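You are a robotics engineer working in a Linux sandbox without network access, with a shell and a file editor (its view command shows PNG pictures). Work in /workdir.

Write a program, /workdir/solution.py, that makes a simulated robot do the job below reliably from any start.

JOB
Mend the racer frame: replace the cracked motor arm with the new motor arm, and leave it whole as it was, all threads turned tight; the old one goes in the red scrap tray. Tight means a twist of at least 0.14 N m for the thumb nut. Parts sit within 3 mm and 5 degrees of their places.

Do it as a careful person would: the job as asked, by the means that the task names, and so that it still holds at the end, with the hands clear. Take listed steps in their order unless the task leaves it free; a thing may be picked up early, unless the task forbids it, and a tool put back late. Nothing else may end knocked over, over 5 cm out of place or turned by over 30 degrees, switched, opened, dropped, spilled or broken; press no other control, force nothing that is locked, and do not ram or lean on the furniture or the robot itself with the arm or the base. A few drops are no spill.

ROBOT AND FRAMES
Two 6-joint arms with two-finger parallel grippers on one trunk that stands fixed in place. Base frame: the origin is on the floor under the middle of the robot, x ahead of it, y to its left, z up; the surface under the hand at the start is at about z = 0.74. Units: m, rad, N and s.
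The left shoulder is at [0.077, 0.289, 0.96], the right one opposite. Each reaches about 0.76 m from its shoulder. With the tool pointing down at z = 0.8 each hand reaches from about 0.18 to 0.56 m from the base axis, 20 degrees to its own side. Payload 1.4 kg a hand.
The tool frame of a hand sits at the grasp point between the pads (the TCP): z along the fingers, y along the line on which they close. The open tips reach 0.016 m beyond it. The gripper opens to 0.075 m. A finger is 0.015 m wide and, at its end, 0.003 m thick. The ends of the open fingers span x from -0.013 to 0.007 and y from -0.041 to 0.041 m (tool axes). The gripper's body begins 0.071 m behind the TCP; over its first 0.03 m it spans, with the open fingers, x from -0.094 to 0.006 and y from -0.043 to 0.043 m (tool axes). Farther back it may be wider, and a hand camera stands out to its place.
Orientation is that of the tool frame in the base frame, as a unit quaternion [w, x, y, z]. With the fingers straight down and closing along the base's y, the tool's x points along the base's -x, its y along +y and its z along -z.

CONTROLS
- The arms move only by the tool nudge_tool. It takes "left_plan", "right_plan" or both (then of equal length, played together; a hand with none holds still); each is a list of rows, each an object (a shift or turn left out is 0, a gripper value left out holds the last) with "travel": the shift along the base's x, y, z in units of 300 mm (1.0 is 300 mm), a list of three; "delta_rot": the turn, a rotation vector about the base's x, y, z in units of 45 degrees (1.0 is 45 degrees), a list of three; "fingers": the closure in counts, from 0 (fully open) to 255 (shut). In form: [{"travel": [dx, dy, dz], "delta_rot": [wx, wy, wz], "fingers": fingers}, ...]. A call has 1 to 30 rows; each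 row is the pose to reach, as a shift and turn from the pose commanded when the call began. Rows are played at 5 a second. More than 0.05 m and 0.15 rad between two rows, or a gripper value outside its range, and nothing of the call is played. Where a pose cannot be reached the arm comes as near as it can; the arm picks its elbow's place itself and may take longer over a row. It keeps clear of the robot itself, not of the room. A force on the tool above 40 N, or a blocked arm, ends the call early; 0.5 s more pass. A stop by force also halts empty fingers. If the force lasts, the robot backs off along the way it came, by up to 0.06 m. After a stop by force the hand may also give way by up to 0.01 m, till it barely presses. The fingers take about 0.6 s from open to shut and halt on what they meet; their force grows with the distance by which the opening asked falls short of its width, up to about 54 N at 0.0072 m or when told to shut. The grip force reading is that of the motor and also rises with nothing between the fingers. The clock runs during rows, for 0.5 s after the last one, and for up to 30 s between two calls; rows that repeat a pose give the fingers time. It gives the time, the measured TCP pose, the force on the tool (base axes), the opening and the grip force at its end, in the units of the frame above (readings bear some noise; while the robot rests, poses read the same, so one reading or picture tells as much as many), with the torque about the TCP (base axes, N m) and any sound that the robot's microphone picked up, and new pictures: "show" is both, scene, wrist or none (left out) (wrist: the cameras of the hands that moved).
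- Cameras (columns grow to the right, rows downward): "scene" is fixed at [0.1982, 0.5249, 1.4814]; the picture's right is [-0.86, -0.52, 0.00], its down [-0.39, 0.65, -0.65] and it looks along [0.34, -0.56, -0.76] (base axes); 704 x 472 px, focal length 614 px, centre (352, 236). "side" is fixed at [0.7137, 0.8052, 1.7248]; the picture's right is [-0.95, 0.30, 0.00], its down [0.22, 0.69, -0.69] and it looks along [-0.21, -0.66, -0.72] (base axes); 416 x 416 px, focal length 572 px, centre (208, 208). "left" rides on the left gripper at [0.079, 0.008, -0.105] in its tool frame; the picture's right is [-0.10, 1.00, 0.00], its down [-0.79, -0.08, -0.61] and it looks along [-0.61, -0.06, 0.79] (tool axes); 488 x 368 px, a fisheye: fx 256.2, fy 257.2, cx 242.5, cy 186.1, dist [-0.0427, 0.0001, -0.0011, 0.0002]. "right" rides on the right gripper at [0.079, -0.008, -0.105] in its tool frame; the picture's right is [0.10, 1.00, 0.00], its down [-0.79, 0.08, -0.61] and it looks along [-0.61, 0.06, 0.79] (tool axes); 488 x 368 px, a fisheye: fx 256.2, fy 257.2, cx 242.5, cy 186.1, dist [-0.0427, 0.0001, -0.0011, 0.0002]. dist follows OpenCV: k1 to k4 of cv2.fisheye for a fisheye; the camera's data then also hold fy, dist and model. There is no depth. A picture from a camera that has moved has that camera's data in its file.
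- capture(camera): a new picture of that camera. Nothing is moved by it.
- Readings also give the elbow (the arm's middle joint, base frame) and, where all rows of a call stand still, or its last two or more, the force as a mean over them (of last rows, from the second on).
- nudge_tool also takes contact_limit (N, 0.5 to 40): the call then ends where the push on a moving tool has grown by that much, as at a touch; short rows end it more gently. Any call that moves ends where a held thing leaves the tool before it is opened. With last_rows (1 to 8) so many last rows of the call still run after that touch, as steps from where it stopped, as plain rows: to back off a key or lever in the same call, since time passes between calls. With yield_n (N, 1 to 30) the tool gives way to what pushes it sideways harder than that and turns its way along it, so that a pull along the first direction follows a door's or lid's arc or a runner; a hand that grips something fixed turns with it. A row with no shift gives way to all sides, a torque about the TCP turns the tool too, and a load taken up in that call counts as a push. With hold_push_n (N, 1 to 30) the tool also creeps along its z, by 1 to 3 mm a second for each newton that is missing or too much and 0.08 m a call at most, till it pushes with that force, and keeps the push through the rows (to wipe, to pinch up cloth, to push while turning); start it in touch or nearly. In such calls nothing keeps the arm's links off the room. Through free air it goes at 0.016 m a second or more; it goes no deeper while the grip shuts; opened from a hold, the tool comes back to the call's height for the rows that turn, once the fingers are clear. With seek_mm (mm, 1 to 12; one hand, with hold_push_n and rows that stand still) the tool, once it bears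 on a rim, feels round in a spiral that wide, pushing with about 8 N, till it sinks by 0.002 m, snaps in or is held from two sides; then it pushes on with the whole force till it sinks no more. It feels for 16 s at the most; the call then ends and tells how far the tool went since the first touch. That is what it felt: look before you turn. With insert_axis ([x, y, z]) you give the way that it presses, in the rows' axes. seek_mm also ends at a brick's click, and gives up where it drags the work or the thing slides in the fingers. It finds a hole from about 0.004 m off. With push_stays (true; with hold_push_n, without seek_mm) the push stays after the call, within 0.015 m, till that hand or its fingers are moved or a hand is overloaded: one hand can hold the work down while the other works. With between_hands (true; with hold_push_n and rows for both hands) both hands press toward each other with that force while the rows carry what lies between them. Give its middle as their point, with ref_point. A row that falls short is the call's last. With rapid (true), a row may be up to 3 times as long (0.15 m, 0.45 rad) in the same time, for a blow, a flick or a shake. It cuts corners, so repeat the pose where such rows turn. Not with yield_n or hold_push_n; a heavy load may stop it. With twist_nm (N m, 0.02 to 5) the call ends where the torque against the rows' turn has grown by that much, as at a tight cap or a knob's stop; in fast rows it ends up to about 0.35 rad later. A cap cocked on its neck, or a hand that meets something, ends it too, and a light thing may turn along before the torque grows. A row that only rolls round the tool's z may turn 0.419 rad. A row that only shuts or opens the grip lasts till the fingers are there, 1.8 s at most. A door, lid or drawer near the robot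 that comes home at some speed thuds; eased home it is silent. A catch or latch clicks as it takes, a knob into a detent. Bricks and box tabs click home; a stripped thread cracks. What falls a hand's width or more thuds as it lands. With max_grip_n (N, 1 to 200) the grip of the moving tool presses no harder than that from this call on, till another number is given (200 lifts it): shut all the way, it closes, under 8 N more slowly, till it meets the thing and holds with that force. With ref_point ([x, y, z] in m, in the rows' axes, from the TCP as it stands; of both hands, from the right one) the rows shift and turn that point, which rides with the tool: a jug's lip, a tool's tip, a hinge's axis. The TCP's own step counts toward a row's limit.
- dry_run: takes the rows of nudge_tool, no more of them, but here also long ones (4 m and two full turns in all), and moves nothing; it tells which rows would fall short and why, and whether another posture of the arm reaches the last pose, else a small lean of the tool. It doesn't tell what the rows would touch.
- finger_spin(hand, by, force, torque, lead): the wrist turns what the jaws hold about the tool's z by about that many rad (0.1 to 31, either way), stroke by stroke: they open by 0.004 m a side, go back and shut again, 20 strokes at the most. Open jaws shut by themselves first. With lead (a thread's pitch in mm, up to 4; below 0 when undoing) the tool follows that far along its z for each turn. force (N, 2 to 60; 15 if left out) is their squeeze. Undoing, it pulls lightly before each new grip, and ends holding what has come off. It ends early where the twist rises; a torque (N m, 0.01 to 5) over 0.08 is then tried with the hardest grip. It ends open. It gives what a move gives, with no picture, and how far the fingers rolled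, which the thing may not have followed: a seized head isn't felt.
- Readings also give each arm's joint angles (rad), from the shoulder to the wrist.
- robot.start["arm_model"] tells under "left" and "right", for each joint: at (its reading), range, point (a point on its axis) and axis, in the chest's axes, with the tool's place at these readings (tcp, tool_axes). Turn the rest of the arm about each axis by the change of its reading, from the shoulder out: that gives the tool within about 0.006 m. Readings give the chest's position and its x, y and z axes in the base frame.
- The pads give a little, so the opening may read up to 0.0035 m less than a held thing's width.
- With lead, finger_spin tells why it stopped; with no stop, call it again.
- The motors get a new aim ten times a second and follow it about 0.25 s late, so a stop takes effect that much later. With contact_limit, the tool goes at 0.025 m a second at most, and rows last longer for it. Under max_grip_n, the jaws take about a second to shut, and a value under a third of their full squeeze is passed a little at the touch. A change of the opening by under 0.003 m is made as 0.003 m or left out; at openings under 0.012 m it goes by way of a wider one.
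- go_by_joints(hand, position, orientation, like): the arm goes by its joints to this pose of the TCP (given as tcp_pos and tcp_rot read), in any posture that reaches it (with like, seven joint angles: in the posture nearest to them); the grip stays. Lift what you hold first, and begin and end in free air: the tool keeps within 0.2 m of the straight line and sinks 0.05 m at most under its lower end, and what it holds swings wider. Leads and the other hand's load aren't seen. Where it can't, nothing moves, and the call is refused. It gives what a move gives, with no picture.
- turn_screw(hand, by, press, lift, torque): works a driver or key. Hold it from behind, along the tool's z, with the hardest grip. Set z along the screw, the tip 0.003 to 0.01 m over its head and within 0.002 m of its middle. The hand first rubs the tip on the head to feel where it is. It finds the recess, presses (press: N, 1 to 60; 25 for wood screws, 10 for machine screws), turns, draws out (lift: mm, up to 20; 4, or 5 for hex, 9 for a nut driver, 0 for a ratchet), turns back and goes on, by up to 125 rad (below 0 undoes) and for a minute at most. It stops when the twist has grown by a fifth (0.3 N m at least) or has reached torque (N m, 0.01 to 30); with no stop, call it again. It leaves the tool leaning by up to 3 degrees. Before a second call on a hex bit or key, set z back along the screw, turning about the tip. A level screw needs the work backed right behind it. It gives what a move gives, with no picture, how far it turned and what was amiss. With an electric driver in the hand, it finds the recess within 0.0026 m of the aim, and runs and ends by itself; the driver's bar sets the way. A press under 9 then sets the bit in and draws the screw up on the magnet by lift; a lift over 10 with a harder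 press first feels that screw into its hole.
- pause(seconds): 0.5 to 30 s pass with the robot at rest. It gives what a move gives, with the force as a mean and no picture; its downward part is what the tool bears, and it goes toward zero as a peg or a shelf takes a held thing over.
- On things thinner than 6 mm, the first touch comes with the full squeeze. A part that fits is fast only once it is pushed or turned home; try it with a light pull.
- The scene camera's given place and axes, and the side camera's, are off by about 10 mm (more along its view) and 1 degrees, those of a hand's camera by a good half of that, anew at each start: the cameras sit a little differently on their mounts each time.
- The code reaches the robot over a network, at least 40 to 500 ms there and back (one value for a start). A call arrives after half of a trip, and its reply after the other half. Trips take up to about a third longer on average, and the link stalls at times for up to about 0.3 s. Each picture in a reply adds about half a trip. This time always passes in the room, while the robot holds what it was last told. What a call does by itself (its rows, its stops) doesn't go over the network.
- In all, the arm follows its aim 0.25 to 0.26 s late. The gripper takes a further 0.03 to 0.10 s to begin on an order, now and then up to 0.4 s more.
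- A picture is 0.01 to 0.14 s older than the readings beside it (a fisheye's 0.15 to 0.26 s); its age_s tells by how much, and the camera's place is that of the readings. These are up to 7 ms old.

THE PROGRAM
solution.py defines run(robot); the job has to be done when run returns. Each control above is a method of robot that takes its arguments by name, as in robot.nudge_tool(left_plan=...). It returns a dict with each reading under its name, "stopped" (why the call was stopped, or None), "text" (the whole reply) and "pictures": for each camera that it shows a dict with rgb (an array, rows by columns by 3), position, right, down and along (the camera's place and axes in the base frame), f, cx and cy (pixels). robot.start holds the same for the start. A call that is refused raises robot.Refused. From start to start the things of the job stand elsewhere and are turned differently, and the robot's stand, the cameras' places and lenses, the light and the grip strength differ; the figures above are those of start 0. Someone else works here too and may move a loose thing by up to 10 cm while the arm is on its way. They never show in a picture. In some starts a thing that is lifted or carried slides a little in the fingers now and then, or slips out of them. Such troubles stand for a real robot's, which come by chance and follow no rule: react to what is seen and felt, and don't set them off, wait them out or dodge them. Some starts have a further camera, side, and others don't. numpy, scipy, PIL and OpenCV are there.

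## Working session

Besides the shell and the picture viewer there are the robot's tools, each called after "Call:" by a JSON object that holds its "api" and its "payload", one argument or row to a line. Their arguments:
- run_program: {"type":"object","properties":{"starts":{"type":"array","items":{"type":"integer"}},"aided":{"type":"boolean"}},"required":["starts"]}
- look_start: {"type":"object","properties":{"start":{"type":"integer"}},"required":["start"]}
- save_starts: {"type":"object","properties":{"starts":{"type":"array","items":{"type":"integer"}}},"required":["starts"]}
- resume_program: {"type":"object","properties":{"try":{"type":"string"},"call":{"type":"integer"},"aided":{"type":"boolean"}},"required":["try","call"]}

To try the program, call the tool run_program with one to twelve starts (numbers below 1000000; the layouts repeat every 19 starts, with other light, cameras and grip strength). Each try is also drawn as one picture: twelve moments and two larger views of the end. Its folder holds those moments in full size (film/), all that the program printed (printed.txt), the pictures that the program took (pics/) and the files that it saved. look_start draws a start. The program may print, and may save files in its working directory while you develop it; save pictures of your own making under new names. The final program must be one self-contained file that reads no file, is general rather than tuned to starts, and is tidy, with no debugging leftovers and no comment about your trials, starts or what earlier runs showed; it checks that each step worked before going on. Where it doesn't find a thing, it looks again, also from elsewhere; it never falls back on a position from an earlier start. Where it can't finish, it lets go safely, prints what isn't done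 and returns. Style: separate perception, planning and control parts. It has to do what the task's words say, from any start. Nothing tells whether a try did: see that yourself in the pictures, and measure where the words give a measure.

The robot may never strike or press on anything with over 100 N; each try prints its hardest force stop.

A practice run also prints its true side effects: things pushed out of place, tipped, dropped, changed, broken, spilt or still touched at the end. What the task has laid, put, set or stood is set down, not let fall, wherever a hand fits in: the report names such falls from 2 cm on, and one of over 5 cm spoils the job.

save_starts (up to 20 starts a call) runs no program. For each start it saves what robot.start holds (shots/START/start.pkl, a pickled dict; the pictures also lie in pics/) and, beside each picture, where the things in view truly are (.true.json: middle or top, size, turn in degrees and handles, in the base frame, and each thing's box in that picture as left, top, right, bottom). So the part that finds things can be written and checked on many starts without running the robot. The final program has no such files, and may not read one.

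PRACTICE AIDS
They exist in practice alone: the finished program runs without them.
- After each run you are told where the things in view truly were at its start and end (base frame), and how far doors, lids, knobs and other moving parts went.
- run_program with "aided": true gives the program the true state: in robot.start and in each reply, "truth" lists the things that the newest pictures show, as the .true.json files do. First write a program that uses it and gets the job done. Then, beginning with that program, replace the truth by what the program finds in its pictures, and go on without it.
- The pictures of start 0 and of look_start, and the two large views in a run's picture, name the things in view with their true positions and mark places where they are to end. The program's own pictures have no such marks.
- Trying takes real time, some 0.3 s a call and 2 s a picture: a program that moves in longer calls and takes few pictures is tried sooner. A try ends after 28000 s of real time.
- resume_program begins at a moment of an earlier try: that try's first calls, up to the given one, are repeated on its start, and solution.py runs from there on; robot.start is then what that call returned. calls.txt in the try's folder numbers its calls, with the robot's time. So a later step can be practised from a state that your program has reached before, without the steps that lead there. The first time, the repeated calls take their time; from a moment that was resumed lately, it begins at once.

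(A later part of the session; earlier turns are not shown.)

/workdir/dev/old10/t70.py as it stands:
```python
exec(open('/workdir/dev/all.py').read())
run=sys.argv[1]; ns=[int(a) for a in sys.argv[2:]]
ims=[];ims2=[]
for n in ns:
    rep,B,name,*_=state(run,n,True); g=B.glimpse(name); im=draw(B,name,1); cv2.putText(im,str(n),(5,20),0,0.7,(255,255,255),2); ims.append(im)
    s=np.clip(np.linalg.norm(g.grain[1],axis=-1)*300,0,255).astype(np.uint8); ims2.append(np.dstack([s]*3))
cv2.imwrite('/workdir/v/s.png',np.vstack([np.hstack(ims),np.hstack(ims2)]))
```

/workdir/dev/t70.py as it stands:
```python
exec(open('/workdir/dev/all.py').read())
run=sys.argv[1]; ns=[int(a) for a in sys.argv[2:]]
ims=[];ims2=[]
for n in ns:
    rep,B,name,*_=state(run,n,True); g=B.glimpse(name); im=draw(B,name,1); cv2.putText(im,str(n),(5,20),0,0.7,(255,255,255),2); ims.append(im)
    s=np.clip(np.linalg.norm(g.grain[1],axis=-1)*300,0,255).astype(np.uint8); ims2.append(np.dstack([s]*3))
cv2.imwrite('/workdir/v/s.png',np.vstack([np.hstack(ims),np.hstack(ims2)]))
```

```bash
cd /workdir/dev; cat plan.py; cat x2.py
```

```text
TOOL_DOWN = np.diag([-1.0, 1.0, -1.0])
LEANS, FITTING_LEANS = np.array([10, 0, 20, -10, 30]) * DEG, np.array([10, 0, 20, 30]) * DEG
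ROLLING_LEANS = np.array([-35, -25, -12, 0, 15, 30, 40]) * DEG
JOINT_MARGIN = 0.08
FULL_OPENING = 0.075
TRAVEL_HEIGHT = TABLE_HEIGHT + 0.08
LOW_OBSTACLES = 0.045
# The robot keeps its hands in front of its trunk, and in front of or above its plinth.
TRUNK_FRONT, PLINTH_FRONT, PLINTH_TOP = 0.13, 0.18, TABLE_HEIGHT + 0.11
# The hand's camera, its clear line of sight, and the corners of it and of the gripper's body, in the tool's frame.
HAND_EYE = np.array([79, 0, -105]) * MM
SIGHT_LINE = np.array([-0.29, 0, 0.957])
HAND_CORNERS = np.vstack([np.array([(x, side * y, -71) for x, y in ((-94, 43), (-44, 43), (6, 62)) for side in (-1, 0, 1)]) * MM,
                          HAND_EYE + np.array([(x, y, z) for x in (-20, 20) for y in (-28, 0, 28) for z in (-20, 20)]) * MM])
FINGER_BACKS = np.array([(x, y, z) for x, z in ((-40, -24), (-52, -35), (-64, -46)) for y in (-14, 14)]) * MM


def grip_pose(lean):
    """The tool's pose in a level frame at its fingertips; it leans so that the tips point away from the camera."""
    axes = turn((0, -lean, 0)) @ TOOL_DOWN
    position = -axes @ (-0.5 * MM, 0, 10 * MM)
    position[2] = (16 * math.cos(lean) + 5.5 * abs(math.sin(lean))) * MM
    return pose(position, axes)


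@dataclass
class Hold:
    """How an arm takes a part: the level frame at the fingertips, given in the part's frame, and the fingers' lean."""

    arm: Arm
    part: Part
    frame: np.ndarray
    lean: float
    grip: Grip

    @classmethod
    def upright(cls, arm, part, heading, lean):
        return cls(arm, part, flat_pose(*np.array(part.kind.grip.spot) * MM, heading), lean, part.kind.grip)

    @property
    def heading(self):
        return yaw_of(self.frame)

    @property
    def tool(self):
        return self.frame @ grip_pose(self.lean)

    @property
    def rolling(self):
        return self.grip is not self.part.kind.grip

    def lies(self):
        """Poses in which the hand, heading along x, can bring the part down on a level surface; the most upright first."""
        if not self.rolling:
            return [flat_pose(0, 0, 0, -self.heading)]
        frames = sorted((grip_pose(lean) @ inverse(self.tool) for lean in ROLLING_LEANS), key=tilt_of)
        return [raised(frame, -min(0, carry(frame, self.part.corners())[:, 2].min())) for frame in frames
                if self.part.kind is NUT or abs(frame[2, 0]) < math.sin(15 * DEG)]

    def low_points(self, frame):
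        """Points of the hand and of its camera's line of sight that come close to the table, with the part at a pose."""
        sight = np.linspace(self.frame[:3, 3], carry(self.tool, HAND_EYE), 8)[3:]
        points = carry(frame, np.vstack([carry(self.tool, np.vstack([HAND_CORNERS, FINGER_BACKS])), sight]))
        return points[points[:, 2] < TABLE_HEIGHT + LOW_OBSTACLES]


def rolling_holds(arm, part):
    """Holds across the round core of a part, in which a change of the fingers' lean rolls it."""
    fall, world = part.kind.fall, part.world
    core = carry(world, np.array(fall.core) * MM + (0, 0, 2 * MM))
    depth = min(7 * MM, core[2] - carry(world, part.corners())[:, 2].min() - 3 * MM)
    most_level = math.atan2(world[2, 0], -world[2, 1])
    for angle, lean in itertools.product(most_level + np.arange(0, 360, 15) * DEG, ROLLING_LEANS):
        axis = world[:3, :2] @ (math.cos(angle), math.sin(angle))
        if abs(axis[2]) < math.sin(32 * DEG):
            ahead = unit(np.cross(axis, (0, 0, 1)))
            frame = pose(core, np.column_stack([ahead, axis, np.cross(ahead, axis)])) @ pose((0, 0, -depth))
            yield Hold(arm, part, inverse(world) @ frame, lean, Grip(fall.core, fall.girth, 25, 6))


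@dataclass
class Sweep:
    """The headings between which a leaning hand can turn about a stud."""

    lean: float
    low: float
    high: float


class Planner:
    """Chooses holds, strokes and parking places that the arms reach without touching anything else."""

    def __init__(self, bench):
        self.bench, self.room, self.used_places, self.failed_tools = bench, None, [], []

    @staticmethod
    def ease(arm, tool, rise=0.015):
        """How far the joints stay from their limits at a tool pose and a little above it; negative if out of reach."""
        joints, reached = arm.joints_for(tool)
        xs, _, zs = carry(arm.chain.tool_at(joints), HAND_CORNERS).T
        if not reached or (xs < np.where(zs < PLINTH_TOP, PLINTH_FRONT, TRUNK_FRONT)).any():
            return -1.0
        above, reached = arm.joints_for(raised(tool, rise), joints)
        return min(map(arm.chain.margin, (joints, above))) - JOINT_MARGIN if reached else -1.0

    def clearance(self, points):
        """How far points lie from what isn't bare table, seen from above."""
        cells = np.round((points[..., :2] - WORK_AREA[0]) / CELL).astype(int)
        return self.room[tuple(np.moveaxis(np.clip(cells, 0, np.array(self.room.shape) - 1), -1, 0))]

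    def fits(self, tool, opening, part=None, frame=None):
        """Whether the open hand comes down to a pose clear of all things, one of which may be taken to lie elsewhere."""
        rings = np.array([finger_rings(opening, side, 0) for side in (-1, 1)])
        fingers = np.vstack([(rings[:, :-1] + share * np.diff(rings, axis=1)).reshape(-1, 3) for share in (0, 0.25, 0.5, 0.75)])
        points = np.vstack([carry(raised(tool, rise * MM), np.vstack([fingers, HAND_CORNERS])) for rise in range(0, 31, 6)])
        for thing in self.bench.things:
            if thing is not self.bench.table:
                local = carry(inverse(frame if thing is part else thing.world), points)
                if any(solid.holds(local, 1 * MM) for solid in thing.shape):
                    return False
        return carry(tool, HAND_CORNERS)[:, 2].min() > TABLE_HEIGHT + 10 * MM

    def rate(self, hold, frames):
        """How well a hold serves with its part at the best of some poses; negative if it doesn't."""
        rated = sorted(((self.ease(hold.arm, frame @ hold.tool), k) for k, frame in enumerate(frames)), reverse=True)
        return next((ease for ease, k in rated
                     if ease > 0 and self.fits(frames[k] @ hold.tool, hold.grip.opening, hold.part, frames[k])), -1.0)

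    def failures(self, tool):
        """How often the fingers have failed to get to a pose like this one."""
        twists = [twist_between(tool, failed, tool[:3, 3]) for failed in self.failed_tools]
        return sum(np.linalg.norm(twist[:3]) < 0.02 and np.linalg.norm(twist[3:]) < 25 * DEG for twist in twists)

    def best(self, holds, frame, goals, drawback):
        """The best of some holds for a part at a pose that also serves at one of the goals, or None."""
        best, best_worth = None, -math.inf
        for hold in holds:
            ease = self.rate(hold, [frame])
            if ease > 0 and len(goals):
                ease = min(ease, self.rate(hold, goals))
            failures = self.failures(frame @ hold.tool)
            if ease > 0 and not (len(goals) and failures > 1):
                crowded = (self.clearance(hold.low_points(frame)) < 0.012).sum()
                worth = min(ease, 0.25) - 0.1 * crowded - 0.3 * failures - drawback(hold)
                if worth > best_worth:
                    best, best_worth = hold, worth
        return best

    def hold(self, part, arms, frame, goals=(), leans=LEANS):
        """A hold for an upright part at a pose that also serves at one of the goals, by the first arm that has one."""
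        headings = (0, math.pi) if part.kind.symmetry else np.arange(-180, 180, 20) * DEG
        if part.kind is ARM and len(goals):
            headings = [math.pi]  # its holes then lie ahead of the fingers, where the camera shows them well

        def drawback(hold):
            return 0.2 * abs(hold.lean - LEANS[0]) + 0.02 * abs(wrap(yaw_of(frame) + hold.heading))

        holds = ([Hold.upright(arm, part, heading, lean) for lean in leans for heading in headings] for arm in arms)
        return next(filter(None, (self.best(options, frame, goals, drawback) for options in holds)), None)

    def any_hold(self, part):
        """A hold by which a part can be moved to a better place, and brought nearer to upright if it has toppled."""
        def drawback(hold):
            return max(tilt_of(hold.lies()[0]), 12 * DEG) + 0.2 * abs(hold.lean) + 0.5 * tilt_of(part.world @ hold.frame)

        arms = self.bench.arms.values()
        for leans in () if part.toppled else (LEANS, ROLLING_LEANS):
            hold = self.hold(part, arms, part.world, leans=leans)
            if hold:
                return hold
        holds = [hold for arm in arms for hold in rolling_holds(arm, part) if part.kind.fall.girth and hold.lies()]
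        return self.best(holds, part.world, (), drawback)

    def viewpoint(self, arm, spot, distance, swing, lean):
        """A tool pose from which the hand's camera sees a spot from a distance, turned and leaning about as asked."""
        x, y = spot[:2] - arm.chain.points[0, :2]
        options = sorted(itertools.product(np.arange(-90, 91, 15), np.arange(-30, 46, 15)),
                         key=lambda option: math.hypot(option[0] - swing, 2 * (option[1] - lean)))
        tools = [flat_pose(*spot, math.atan2(y, x) + swing * DEG) @ pose(rotation=grip_pose(lean * DEG)[:3, :3])
                 @ pose(-HAND_EYE - distance * SIGHT_LINE) for swing, lean in options]
        tools = [raised(tool, max(0, TRAVEL_HEIGHT - carry(tool, (0, 0, 0.016))[2])) for tool in tools]
        return next((tool for tool in tools if self.ease(arm, tool, 0) > 0 and self.fits(tool, FULL_OPENING)), None)

    def sweep(self, arm, seat):
        """The longest stroke about a stud, with no more lean than it takes."""
        headings = np.arange(-90, 91, 5) * DEG
        best = Sweep(0.0, 0.0, 0.0)
        for lean in np.arange(10, 36, 5) * DEG:
            tools = [flat_pose(*carry(seat, (0, 0, 7 * MM)), heading) @ grip_pose(lean) for heading in headings]
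            steps = np.diff(np.r_[0, [self.ease(arm, tool, 0.006) > 0 for tool in tools], 0])
            for first, end in zip(np.flatnonzero(steps > 0), np.flatnonzero(steps < 0)):
                if headings[end - 1] - headings[first] > best.high - best.low + 12 * DEG:
                    best = Sweep(lean, headings[first], headings[end - 1])
        return best

    def bare_places(self, hold, lie):
        """Poses on bare table, not used before, for a held part that lies like this; those near the racer first."""
        spots = np.stack(np.meshgrid(*(np.arange(low, high, 4 * CELL) for low, high in WORK_AREA.T)), -1).reshape(-1, 2)
        spots = spots[np.linalg.norm(spots - hold.arm.chain.points[0, :2], axis=1) < 0.48]
        for used in self.used_places:
            spots = spots[np.linalg.norm(spots - used, axis=1) > 0.02]
        options = []
        for heading in np.arange(-90, 91, 30) * DEG:
            frame = flat_pose(0, 0, TABLE_HEIGHT, heading) @ lie
            spine, low = (spots[:, None] + points[:, :2]
                          for points in (carry(frame, hold.part.along(hold.part.kind.spine)), hold.low_points(frame)))
            free = self.clearance(spine).min(1) * (self.clearance(low) > 0.012).all(1)
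            away = np.linalg.norm(spine.mean(1) - self.bench.jig.world[:2, 3], axis=1)
            costs = away - 4 * np.minimum(free, 0.055) + 0.03 * abs(heading)
            options += [(cost, *spot, heading) for cost, spot in zip(costs[free > 0.036], spots[free > 0.036])]
        return (flat_pose(x, y, TABLE_HEIGHT, heading) @ lie for _, x, y, heading in sorted(options))

    def parking(self, hold, acceptable):
        """A pose at which a held part can be set down, or None."""
        for lie in hold.lies():
            for frame in self.bare_places(hold, lie):
                if self.rate(hold, [frame]) > 0.12 and (hold.rolling or acceptable(frame)):
                    self.used_places.append(frame[:2, 3])
                    return frame
        return None


def run(robot):
    R=Rec(robot); pickle.dump(robot.start,open('start.pkl','wb')); R.pics.update(R.start['pictures'])
    rep=Repair(R); instrument(R,rep); H=rep.handler; B=rep.bench; num=int(os.getcwd().split('start')[-1]); rng=np.random.default_rng(num)
    def tries(name,f,n=4):
        for _ in range(n):
            try: f(); return True
            except (Setback,robot.Refused) as e: dp('[%d] SETBACK'%R.n,e); print('  [%d] %s:'%(R.n,name),e)
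        return False
    def truth(part):
        H.refresh(); T=[t for t in R.last['truth'] if t['name']==part.kind.name and not any(np.linalg.norm(carry(p.world,np.array(CENTRES[p.kind.name])*MM)-t['centre'])<0.015 for p in B.parts if p is not part and p.placed and p.kind is part.kind)]
        return ' '.join('%s t%d'%(((np.array(t['centre'])-B.jig.world[:3,3])/MM).round().astype(int),t.get('tilt',0)) for t in T)
    steps=rep.steps(); tries('survey',rep.survey); tries('nut',steps[1][1])
    for part in ORDER(B,num):
        if not tries('fetch',lambda: H.fetch(part)): return
        hand=H.holder(); spot=B.jig.world[:3,3]+(rng.uniform(-0.16,0.05),rng.uniform(-0.06,0.17),0)
        goal=hand.arm.world.copy(); goal[:2,3]=spot[:2]
        try:
            hand.travel(goal); hand.glide(raised(hand.arm.world,-rng.uniform(0,0.02)))
            hand.hold=None; part.lose(); hand.play([(hand.aim_joints,(part.kind.grip.width+10)*MM)]*8)
        except Setback as e: print('  real',e)
        n0=R.n; s=truth(part); dp('[%d] ==== DROPPED'%R.n,part.kind.name,s); t0=time.process_time()
        ok=tries('recover',lambda: H.put_aside(part))
        print('%s %s [%d..%d] %s -> %s cpu %d'%('ok' if ok else 'FAIL',part.kind.name[:5],n0,R.n,s,terr(R,part)[9:],time.process_time()-t0))
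        if not ok: return
ORDER=lambda B,num: [B.nuts[0],B.spare,B.nuts[0]] if num%2 else [B.spare,B.nuts[0],B.spare]
```

```bash
cd /workdir/runs; for s in 147 144 145 148 153; do echo "=== $s"; grep -nE "STEP|DROP|hunt|adopt|SETBACK|any_hold" 025_start$s/dbg.txt | cut -c1-230 | head -48; done
```

```text
=== 147
1:[0] ==== STEP 0 finding the racer and its cracked arm
10:[0] ==== STEP 1 taking a thumb nut off
77:[43] ==== STEP 2 taking a thumb nut off
145:[87] ==== STEP 3 taking the clamp plate off
149:    any_hold ('left', -1, 10, 0)
185:[110] ==== STEP 4 putting the cracked arm in the scrap tray
218:[129] INJECT DROP
219:[132] DROPPED [('cracked motor arm', [0.425, 0.145, 0.784], -136.0, 4)]
221:[133] DROPPED [('cracked motor arm', [0.425, 0.145, 0.784], -136.0, 4)]
222:[133] SETBACK the cracked motor arm slipped out of the fingers
223:[133] ==== STEP 4 putting the cracked arm in the scrap tray
231:[138]   hunt [443. 151.] 0.28 0.35 [406 114  40] t3; 0.27 [437 139  17] t107; 0.22 [407 135  63] t109;
238:[141]   hunt [406. 114.] 0.2 0.41 [405 115  40] t4; 0.23 [413 102  33] t107; 0.19 [406 120  58] t110;
245:[144]   hunt [437. 139.] 0.2 0.43 [405 115  39] t4; 0.22 [434 141  34] t70; 0.20 [419 130  62] t82;
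252:[147]   hunt [500. 150.] 0.28 0.31 [405 112  30] t164; 0.26 [423 144  42] t114; 0.21 [399 128  54] t140;
259:[150]   hunt [423. 144.] 0.2 0.41 [405 115  38] t4; 0.22 [440 145  24] t115;
266:[153]   hunt [300. 150.] 0.28 0.22 [406 114  39] t5;
273:[156]   hunt [500. 330.] 0.28 0.20 [436 434  19] t5; 0.18 [458 401  17] t71; 0.15 [433 260  62] t18;
280:[160]   hunt [500. -30.] 0.28 0.36 [437  44  27] t94; 0.34 [429  29  42] t20; 0.30 [403  18  38] t99;
287:[164]   hunt [437.  44.] 0.2 
294:[167]   hunt [429.  29.] 0.2 
301:[170]   hunt [403.  18.] 0.2 
308:[173]   hunt [300. 330.] 0.28 
315:[177]   hunt [300. -30.] 0.28 0.36 [391 -11  69] t48; 0.33 [397   2  30] t124; 0.25 [430  21  45] t49;
322:[181]   hunt [391. -11.] 0.2 
329:[184]   hunt [397.   2.] 0.2 
336:[187]   hunt [500. 510.] 0.28 0.30 [432 437  16] t14;
343:[190]   hunt [432. 437.] 0.2 0.41 [434 436  17] t6; 0.20 [456 393  17] t69; 0.15 [438 407  51] t70;
350:[194]   hunt [ 500. -210.] 0.28 
357:[198]   hunt [300. 510.] 0.28 0.33 [432 438  15] t7;
364:[202]   hunt [ 300. -210.] 0.28 
367:    adopt [482.9 334.6   3.8 114.8   6.4]   | crack true [425 145  44] y-136 t4 err [ 26.9 252.2 -24.1]
375:[207]   hunt [456. 394.] 0.28 0.36 [436 436  15] t3; 0.18 [457 392  18] t65;
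382:[210]   hunt [436. 436.] 0.2 0.45 [435 436  17] t6; 0.17 [454 403  21] t14;
389:[213]   hunt [500. 330.] 0.28 0.22 [453 404  44] t87; 0.21 [438 433  20] t5; 0.16 [460 406  16] t2;
396:[216]   hunt [500. 510.] 0.28 0.30 [432 437  16] t13;
403:[219]   hunt [300. 330.] 0.28 
410:[222]   hunt [300. 510.] 0.28 0.31 [433 438  15] t9;
417:[225]   hunt [500. 150.] 0.28 0.36 [405 115  40] t4; 0.26 [424 142  41] t116; 0.19 [414 130  48] t133;
424:[228]   hunt [405. 115.] 0.2 0.40 [405 114  40] t4;
431:[231]   hunt [424. 142.] 0.2 0.40 [405 114  38] t4; 0.19 [408 120  62] t74;
438:[234]   hunt [300. 150.] 0.28 0.20 [406 113  40] t7; 0.13 [392 124  36] t67;
445:[238]   hunt [500. -30.] 0.28 0.32 [433  45  48] t94; 0.19 [421  32  95] t88; 0.18 [423  46  85] t92;
452:[242]   hunt [433.  45.] 0.2 
459:[246]   hunt [300. -30.] 0.28 0.32 [395  27  28] t128; 0.25 [429  29  38] t50; 0.24 [370  -4  94] t50;
466:[250]   hunt [395.  27.] 0.2 
473:[253]   hunt [429.  29.] 0.2 
480:[257]   hunt [ 500. -210.] 0.28 
=== 144
1:[0] ==== STEP 0 finding the racer and its cracked arm
10:[0] ==== STEP 1 taking a thumb nut off
77:[41] INJECT DROP
78:[44] DROPPED [('thumb nut', [0.434, 0.052, 0.757], 118.0, 94), ('thumb nut', [0.582, 0.1, 0.781], -90.0, 0)]
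80:[45] DROPPED [('thumb nut', [0.434, 0.052, 0.757], 118.0, 94), ('thumb nut', [0.582, 0.1, 0.781], -90.0, 0)]
81:[45] SETBACK the thumb nut slipped out of the fingers
82:[45] ==== STEP 1 taking a thumb nut off
90:[50]   hunt [480.  93.] 0.28 0.19 [529 104  34] t27; 0.14 [437  52  13] t34;
97:[53]   hunt [529. 104.] 0.2 0.17 [532  96  36] t131; 0.16 [535 101  53] t68; 0.13 [555  98  34] t48;
104:[56]   hunt [500. 150.] 0.28 0.22 [528  97  36] t119; 0.14 [440  47  16] t90;
111:[60]   hunt [500. -30.] 0.28 0.20 [ 463 -108   36] t94; 0.18 [436  48  15] t5; 0.12 [570 -79  12] t57;
118:[63]   hunt [ 463. -108.] 0.2 0.20 [ 466 -144   23] t102; 0.16 [464 -97  35] t106; 0.15 [486 -80  13] t53;
125:[67]   hunt [436.  48.] 0.2 0.20 [438  49  16] t94;
132:[70]   hunt [300. 150.] 0.28 0.10 [303 163   8] t161; 0.08 [293  84  11] t44; 0.06 [280  86  10] t148;
139:[74]   hunt [300. -30.] 0.28 0.09 [329  67  12] t114; 0.07 [291  71  11] t118;
146:[78]   hunt [500. 330.] 0.28 0.25 [406 346  10] t89; 0.19 [384 316  12] t125; 0.12 [423 363  11] t147;
153:[81]   hunt [406. 346.] 0.2 0.31 [414 355  13] t79; 0.26 [384 318  10] t57;
160:[84]   hunt [384. 316.] 0.2 0.31 [385 318   9] t149;
163:    adopt [385.1 313.1  17.    7.8 148.5]   | thumb true [434  52  17] y118 t94 err [-49.4 265.2  -6.8]
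166:    any_hold ('left', -83, 40, 74)
175:[93] SETBACK the fingers did not shut on the thumb nut
176:[93] ==== STEP 1 taking a thumb nut off
184:[97]   hunt [385. 315.] 0.28 0.31 [415 360  13] t103; 0.29 [386 317  11] t50; 0.28 [406 350   9] t57;
191:[100]   hunt [415. 360.] 0.2 0.28 [408 350  10] t74; 0.25 [417 364  14] t105;
198:[103]   hunt [386. 317.] 0.2 0.36 [385 318   9] t156;
205:[106]   hunt [300. 330.] 0.28 0.27 [386 317  10] t149; 0.25 [408 349  13] t72; 0.19 [373 306   9] t86;
212:[109]   hunt [373. 306.] 0.2 0.28 [384 318   9] t153;
219:[112]   hunt [500. 330.] 0.28 0.26 [422 358  11] t77; 0.22 [386 314  13] t142;
226:[115]   hunt [300. 150.] 0.28 0.10 [302 162   9] t96; 0.07 [293  83  10] t111; 0.06 [296  98  12] t146;
233:[118]   hunt [500. 150.] 0.28 0.19 [527  97  36] t124; 0.13 [438  49  15] t76; 0.08 [436 108  16] t98;
240:[121]   hunt [527.  97.] 0.2 0.23 [527  96  36] t115; 0.12 [554  97  34] t46;
247:[124]   hunt [300. 510.] 0.28 
254:[127]   hunt [500. 510.] 0.28 0.32 [449 393   9] t45;
261:[130]   hunt [449. 393.] 0.2 0.29 [405 350  13] t55; 0.27 [420 361   8] t56; 0.24 [431 377  14] t113;
268:[134]   hunt [300. -30.] 0.28 0.14 [291  76  10] t101; 0.08 [330  70  10] t102;
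275:[137]   hunt [500. -30.] 0.28 0.21 [ 462 -103   34] t111; 0.19 [559  71  34] t56; 0.18 [436  48  15] t4;
282:[140]   hunt [ 462. -103.] 0.2 0.19 [474 -75  35] t77; 0.18 [ 465 -133   26] t105; 0.15 [ 449 -128   13] t98;
289:[144]   hunt [559.  71.] 0.2 0.08 [530  94  34] t25; 0.07 [564  65  33] t53; 0.07 [556  95  34] t34;
296:[147]   hunt [436.  48.] 0.2 0.21 [437  50  16] t95;
303:[151]   hunt [ 300. -210.] 0.28 
310:[154]   hunt [ 500. -210.] 0.28 0.24 [ 572 -227   35] t56; 0.16 [ 554 -242   37] t48; 0.15 [ 572 -247   36] t80;
317:[157]   hunt [ 572. -227.] 0.2 0.18 [ 575 -233   31] t57; 0.18 [ 551 -248   39] t103; 0.14 [ 573 -246   37] t78;
324:[160]   hunt [ 554. -242.] 0.2 0.21 [ 575 -233   38] t72; 0.17 [ 548 -247   34] t90; 0.15 [ 574 -246   36] t101;
331:[163]   hunt [ 572. -247.] 0.2 0.21 [ 573 -242   35] t110; 0.19 [ 576 -219   38] t73; 0.16 [ 546 -249   35] t104;
334:    adopt [384.2 314.   16.9 -18.6 155.8]   | thumb true [434  52  17] y118 t94 err [-49.1 265.2  -7.4]
337:    any_hold ('left', 91, -35, 81)
343:[170] SETBACK the fingers did not get around the thumb nut
344:[170] ==== STEP 1 taking a thumb nut off
=== 145
1:[0] ==== STEP 0 finding the racer and its cracked arm
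10:[0] ==== STEP 1 taking a thumb nut off
85:[50] ==== STEP 2 taking a thumb nut off
155:[92] INJECT DROP
156:[95] DROPPED [('thumb nut', [0.473, 0.262, 0.748], -91.0, 0), ('thumb nut', [0.561, 0.059, 0.756], -168.0, 54)]
158:[96] DROPPED [('thumb nut', [0.473, 0.262, 0.748], -91.0, 0), ('thumb nut', [0.561, 0.059, 0.756], -168.0, 54)]
159:[96] SETBACK the thumb nut slipped out of the fingers
160:[96] ==== STEP 2 taking a thumb nut off
168:[100]   hunt [537. 100.] 0.28 0.23 [474 102  37] t122; 0.07 [479 101  49] t157;
175:[103]   hunt [474. 102.] 0.2 0.27 [472  99  36] t115; 0.22 [479 105  53] t69;
182:[106]   hunt [500. 150.] 0.28 0.21 [473 103  37] t120;
189:[110]   hunt [500. -30.] 0.28 0.23 [431 -55  18] t83; 0.23 [428 -65  31] t74; 0.19 [418 -60  36] t85;
196:[113]   hunt [431. -55.] 0.2 0.18 [427 -68  31] t56; 0.15 [428 -75  12] t59; 0.15 [455 -52  16] t89;
203:[116]   hunt [428. -65.] 0.2 0.21 [421 -60  40] t89; 0.19 [429 -67  22] t94; 0.18 [449 -58  16] t90;
210:[120]   hunt [500. 330.] 0.28 
217:[123]   hunt [300. 150.] 0.28 0.11 [378 119  12] t70; 0.10 [281 161  12] t150; 0.02 [269 165  11] t119;
224:[127]   hunt [300. -30.] 0.28 0.11 [ 405 -105   11] t91; 0.11 [237  78   9] t101; 0.07 [278  75   9] t85;
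231:[130]   hunt [ 500. -210.] 0.28 0.27 [ 523 -224   30] t69; 0.25 [ 414 -247   13] t73; 0.22 [ 526 -204   16] t84;
238:[133]   hunt [ 523. -224.] 0.2 0.29 [ 527 -210   16] t78; 0.17 [ 499 -236   37] t58; 0.13 [ 517 -238   36] t60;
245:[136]   hunt [ 414. -247.] 0.2 0.21 [ 414 -238   38] t57; 0.17 [ 428 -255    8] t63; 0.07 [ 397 -229    8] t57;
252:[139]   hunt [ 526. -204.] 0.2 0.21 [ 528 -215   16] t82; 0.18 [ 529 -192   15] t86; 0.09 [ 525 -181   21] t100;
259:[143]   hunt [300. 330.] 0.28 0.27 [358 336  10] t56; 0.26 [267 332   9] t24; 0.20 [293 337   9] t62;
266:[146]   hunt [358. 336.] 0.2 
273:[149]   hunt [267. 332.] 0.2 0.31 [292 353  10] t103; 0.27 [244 355  12] t89;
280:[152]   hunt [293. 337.] 0.2 0.42 [308 352  10] t109; 0.41 [296 352  13] t79; 0.15 [291 334   8] t57;
287:[156]   hunt [ 300. -210.] 0.28 0.18 [ 402 -207   13] t70; 0.09 [ 400 -106   13] t78; 0.09 [ 404 -150    9] t80;
294:[159]   hunt [ 402. -207.] 0.2 0.23 [ 414 -235   36] t51;
301:[163]   hunt [500. 510.] 0.28 
308:[166]   hunt [300. 510.] 0.28 
311:    adopt [ 308.9  343.1   13.3 -151.1  109.2]   | thumb true [473 262   8] y-91 t0 err [-164.5   88.7    2.7]
314:    any_hold ('left', 93, -35, 34)
321:[173] SETBACK the fingers did not get around the thumb nut
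322:[173] ==== STEP 2 taking a thumb nut off
330:[177]   hunt [309. 347.] 0.28 0.57 [222 354  11] t149; 0.27 [244 354  11] t89;
338:[180]   hunt [222. 354.] 0.2 0.38 [214 351  12] t12;
346:[183]   hunt [244. 354.] 0.2 0.26 [225 358   7] t167;
353:[186]   hunt [300. 330.] 0.28 0.42 [221 354  10] t142; 0.25 [244 353  11] t89;
360:[189]   hunt [300. 510.] 0.28 
367:[192]   hunt [500. 330.] 0.28 
374:[195]   hunt [300. 150.] 0.28 0.13 [379 118  13] t69; 0.10 [282 159  14] t151; 0.09 [410  61  13] t68;
381:[198]   hunt [500. 510.] 0.28 
388:[201]   hunt [500. 150.] 0.28 0.20 [475  98  35] t84;
395:[204]   hunt [475.  98.] 0.2 0.24 [472 100  38] t120; 0.21 [484 100  48] t47;
402:[208]   hunt [300. -30.] 0.28 0.11 [238  77  10] t102; 0.11 [ 398 -106   13] t79; 0.10 [376  74  15] t55;
409:[211]   hunt [500. -30.] 0.28 0.24 [431 -56  14] t87; 0.23 [425 -68  33] t78; 0.22 [454 -55  15] t84;
416:[214]   hunt [431. -56.] 0.2 0.19 [445 -52  15] t89; 0.15 [417 -70  37] t83; 0.15 [462 -77  13] t61;
423:[217]   hunt [425. -68.] 0.2 0.25 [421 -62  40] t85; 0.19 [431 -51  15] t93; 0.17 [424 -71  31] t58;
430:[220]   hunt [454. -55.] 0.2 0.10 [478 -69  18] t109; 0.09 [442 -76  12] t66; 0.07 [488 -78  12] t65;
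=== 148
1:[0] ==== STEP 0 finding the racer and its cracked arm
10:[0] ==== STEP 1 taking a thumb nut off
83:[49] ==== STEP 2 taking a thumb nut off
153:[94] ==== STEP 3 taking the clamp plate off
157:    any_hold ('left', -1, 10, 0)
191:[115] ==== STEP 4 putting the cracked arm in the scrap tray
222:[134] ==== STEP 5 fitting the new arm
229:    any_hold ('left', -50, 10, 0)
247:[146] INJECT DROP
248:[149] DROPPED [('motor arm', [0.528, 0.1, 0.78], -46.0, 0), ('motor arm', [0.528, 0.199, 0.78], 46.0, 0), ('motor arm', [0.431, 0.199, 0.78], 134.0, 0), ('motor arm', [0.51, 0.336, 0.757], -53.0, 0)]
250:[150] DROPPED [('motor arm', [0.528, 0.1, 0.78], -46.0, 0), ('motor arm', [0.528, 0.199, 0.78], 46.0, 0), ('motor arm', [0.431, 0.199, 0.78], 134.0, 0), ('motor arm', [0.51, 0.336, 0.757], -53.0, 0)]
251:[150] SETBACK the motor arm slipped out of the fingers
252:[150] ==== STEP 5 fitting the new arm
260:[154]   hunt [511. 347.] 0.28 1.02 [540 308  16] t1;
267:[157]   hunt [540. 308.] 0.2 1.00 [540 307  15] t1;
270:    adopt [471.1 397.6   0.  -52.9   0. ]   | motor true [510 336  17] y-53 t0 err [3.  6.1 0.5]
277:    any_hold ('left', -53, 10, 0)
333:[200] ==== STEP 6 putting the clamp plate back
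362:[223] ==== STEP 7 screwing a thumb nut on
378:[230] INJECT DROP
379:[234] DROPPED [('thumb nut', [0.452, 0.133, 0.786], 112.0, 125), ('thumb nut', [0.322, 0.064, 0.748], -92.0, 0)]
381:[235] DROPPED [('thumb nut', [0.452, 0.133, 0.786], 112.0, 125), ('thumb nut', [0.322, 0.064, 0.748], -92.0, 0)]
382:[235] SETBACK the thumb nut slipped out of the fingers
383:[235] ==== STEP 7 screwing a thumb nut on
394:[240]   hunt [437. 158.] 0.28 0.22 [462 139  34] t30; 0.16 [478 159  34] t26;
401:[243]   hunt [462. 139.] 0.2 0.28 [459 140  35] t144; 0.22 [479 151  37] t120; 0.16 [486 153  49] t53;
408:[246]   hunt [478. 159.] 0.2 0.27 [458 136  35] t150; 0.23 [489 151  47] t47; 0.21 [477 150  37] t122;
415:[249]   hunt [500. 150.] 0.28 0.25 [460 138  36] t130; 0.18 [454 147  32] t59;
422:[252]   hunt [300. 150.] 0.28 0.19 [381 165  13] t69; 0.11 [394 153  14] t111; 0.10 [271 109  10] t96;
429:[255]   hunt [381. 165.] 0.2 0.14 [389 134  14] t96; 0.09 [407 137  15] t88; 0.09 [389 176  13] t90;
436:[258]   hunt [500. 330.] 0.28 0.18 [483 239  13] t93;
443:[261]   hunt [483. 239.] 0.2 0.13 [483 240  13] t78;
450:[265]   hunt [500. -30.] 0.28 0.27 [428 -13  35] t53; 0.24 [ 475 -110   15] t85; 0.21 [415 -34  31] t95;
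457:[269]   hunt [428. -13.] 0.2 0.23 [430   1  13] t76; 0.15 [419 -11  34] t143;
464:[273]   hunt [ 475. -110.] 0.2 0.17 [ 472 -110   12] t173; 0.15 [ 484 -143   17] t36;
471:[276]   hunt [415. -34.] 0.2 0.23 [418 -63  23] t100; 0.22 [425 -12  33] t53; 0.15 [415 -34  34] t115;
478:[280]   hunt [300. 330.] 0.28 0.12 [285 230   9] t96; 0.11 [297 217  13] t88; 0.06 [284 216   8] t90;
485:[284]   hunt [300. -30.] 0.28 0.19 [422  10   9] t79; 0.09 [403 -80  13] t95; 0.07 [403  -8  15] t119;
492:[288]   hunt [422.  10.] 0.2 0.23 [428   1  14] t118; 0.23 [414 -18  41] t96; 0.15 [431  -2  32] t117;
499:[291]   hunt [500. 510.] 0.28 
506:[295]   hunt [ 500. -210.] 0.28 0.24 [ 491 -204   36] t48; 0.18 [ 474 -180   34] t66; 0.18 [ 412 -155   41] t99;
513:[298]   hunt [ 491. -204.] 0.2 0.27 [ 503 -201   32] t69; 0.25 [ 486 -202   36] t60; 0.22 [ 512 -193   19] t88;
520:[301]   hunt [ 474. -180.] 0.2 0.28 [ 445 -192   16] t85; 0.22 [ 501 -196   35] t105; 0.21 [ 487 -193   18] t82;
527:[304]   hunt [ 412. -155.] 0.2 0.25 [ 427 -177   30] t70; 0.23 [ 409 -163   39] t86; 0.17 [ 417 -125   32] t105;
534:[308]   hunt [300. 510.] 0.28 
541:[312]   hunt [ 300. -210.] 0.28 0.19 [ 403 -170   13] t73; 0.18 [ 403 -156   13] t74; 0.09 [ 402 -123   12] t81;
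548:[315]   hunt [ 403. -170.] 0.2 0.22 [ 425 -195   35] t110; 0.21 [ 422 -176   34] t68; 0.16 [ 415 -139   34] t113;
551:    adopt [454.5 137.6  42.7 120.8 144.1]   | thumb true [452 133  46] y112 t125 err [ 6.8  6.3 -9.8]
=== 153
1:[0] ==== STEP 0 finding the racer and its cracked arm
10:[0] ==== STEP 1 taking a thumb nut off
78:[45] ==== STEP 2 taking a thumb nut off
146:[87] INJECT DROP
147:[90] DROPPED [('thumb nut', [0.477, 0.31, 0.748], -101.0, 0), ('thumb nut', [0.508, 0.153, 0.786], 154.0, 120)]
149:[91] DROPPED [('thumb nut', [0.477, 0.31, 0.748], -101.0, 0), ('thumb nut', [0.508, 0.153, 0.786], 154.0, 120)]
150:[91] SETBACK the thumb nut slipped out of the fingers
151:[91] ==== STEP 2 taking a thumb nut off
159:[96]   hunt [525. 152.] 0.28 0.29 [495 152  33] t57; 0.19 [507 149  34] t19; 0.18 [470 156  34] t25;
166:[99]   hunt [495. 152.] 0.2 0.31 [496 151  34] t52; 0.24 [481 151  53] t70; 0.23 [471 148  37] t122;
169:    adopt [488.7 151.4  28.4 108.9  52.1]   | thumb true [508 153  46] y154 t120 err [-13.   -1.7 -12.7]
172:    any_hold None
173:[102] SETBACK the thumb nut cannot be reached
174:[102] ==== STEP 2 taking a thumb nut off
182:[105]   hunt [492. 151.] 0.28 0.28 [497 152  34] t52; 0.27 [469 150  36] t111;
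189:[108]   hunt [497. 152.] 0.2 0.31 [496 152  34] t52; 0.21 [482 150  47] t46; 0.17 [472 156  34] t27;
192:    adopt [488.8 151.5  28.5 111.2  52.4]   | thumb true [508 153  46] y154 t120 err [-12.9  -1.  -12.6]
195:    any_hold None
196:[111] SETBACK the thumb nut cannot be reached
197:[111] ==== STEP 2 taking a thumb nut off
205:[114]   hunt [492. 152.] 0.28 0.28 [497 151  34] t53; 0.25 [470 149  36] t111;
212:[117]   hunt [497. 151.] 0.2 0.29 [496 151  34] t52; 0.17 [473 145  38] t114; 0.17 [507 147  32] t146;
219:[120]   hunt [470. 149.] 0.2 0.27 [485 152  50] t63; 0.24 [493 149  34] t65; 0.22 [471 148  37] t124;
226:[123]   hunt [500. 150.] 0.28 0.29 [497 151  34] t51; 0.21 [469 150  36] t114; 0.15 [478  63  15] t127;
233:[126]   hunt [500. 330.] 0.28 0.24 [471 385   9] t97; 0.19 [476 237  13] t96; 0.07 [448 415  10] t117;
240:[129]   hunt [471. 385.] 0.2 0.22 [440 402  10] t83; 0.16 [465 386  12] t91;
247:[132]   hunt [476. 237.] 0.2 0.13 [476 234  14] t111;
254:[136]   hunt [500. -30.] 0.28 0.33 [523 -58  18] t106; 0.32 [523 -33  17] t105; 0.31 [524 -75  18] t110;
261:[139]   hunt [523. -58.] 0.2 0.28 [525 -33  16] t80; 0.26 [525 -81  16] t79; 0.19 [525 -95  16] t81;
268:[142]   hunt [523. -33.] 0.2 0.20 [523 -32  15] t77; 0.17 [508 -38  12] t46; 0.15 [505 -25  30] t51;
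275:[145]   hunt [524. -75.] 0.2 0.23 [523 -47  18] t111; 0.16 [ 522 -102   16] t115; 0.14 [510 -84  12] t61;
282:[149]   hunt [300. 150.] 0.28 0.19 [372 160  13] t71; 0.11 [385 151  15] t114; 0.09 [267 125   9] t34;
289:[152]   hunt [372. 160.] 0.2 0.10 [377 166  12] t56; 0.10 [388 148  13] t51;
296:[155]   hunt [300. 330.] 0.28 0.15 [377 421  13] t86; 0.12 [276 222  13] t85; 0.11 [286 212  10] t102;
303:[159]   hunt [300. -30.] 0.28 0.18 [410  -3  12] t84; 0.10 [ 400 -110   13] t21; 0.05 [402 -25  11] t158;
310:[163]   hunt [410.  -3.] 0.2 0.18 [425 -14  33] t118; 0.14 [402 -13  15] t116; 0.14 [411 -19  37] t86;
317:[166]   hunt [500. 510.] 0.28 0.15 [422 403  12] t79; 0.15 [441 401  14] t81; 0.09 [382 419   9] t81;
324:[169]   hunt [422. 403.] 0.2 0.22 [417 411  12] t97; 0.18 [442 400  11] t90; 0.14 [440 380   8] t59;
331:[172]   hunt [441. 401.] 0.2 0.26 [414 404   9] t60; 0.20 [464 387   9] t158; 0.17 [441 400  11] t91;
338:[176]   hunt [ 500. -210.] 0.28 0.39 [ 515 -186   29] t70; 0.38 [ 520 -174   15] t73; 0.28 [ 399 -175   12] t88;
345:[179]   hunt [ 515. -186.] 0.2 0.35 [ 524 -157   14] t103; 0.33 [ 524 -175   13] t101; 0.12 [ 508 -193   36] t166;
352:[182]   hunt [ 520. -174.] 0.2 0.30 [ 524 -178   14] t114; 0.28 [ 520 -141   16] t63; 0.27 [ 520 -153   15] t69;
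359:[185]   hunt [ 399. -175.] 0.2 0.19 [ 402 -192   11] t166; 0.04 [ 384 -175    9] t83;
366:[189]   hunt [300. 510.] 0.28 0.24 [383 420   9] t80; 0.19 [417 411  15] t108; 0.12 [447 399  10] t45;
373:[192]   hunt [383. 420.] 0.2 0.32 [390 412  14] t119; 0.29 [382 420   9] t69;
380:[196]   hunt [ 300. -210.] 0.28 0.12 [ 399 -104   12] t40; 0.12 [ 400 -144   13] t43; 0.09 [ 402 -187   12] t45;
383:    adopt [ 532.  -177.6   17.4 -107.5  113.6]   | thumb true [508 153  46] y154 t120 err [  16.7 -330.5  -31.8]
386:    any_hold None
```

```bash
cd /workdir/dev; python3 t70.py 025_start144 65 66 67; cp ../v/s.png ../v/a.png; python3 t70.py 025_start145 98 99 100; cp ../v/s.png ../v/b.png; python3 t70.py 025_start153 97 98 99; cp ../v/s.png ../v/c.png;  python3 t70.py 025_start148 241 242 243; cp ../v/s.png ../v/d.png
```

```text
(no output)
```

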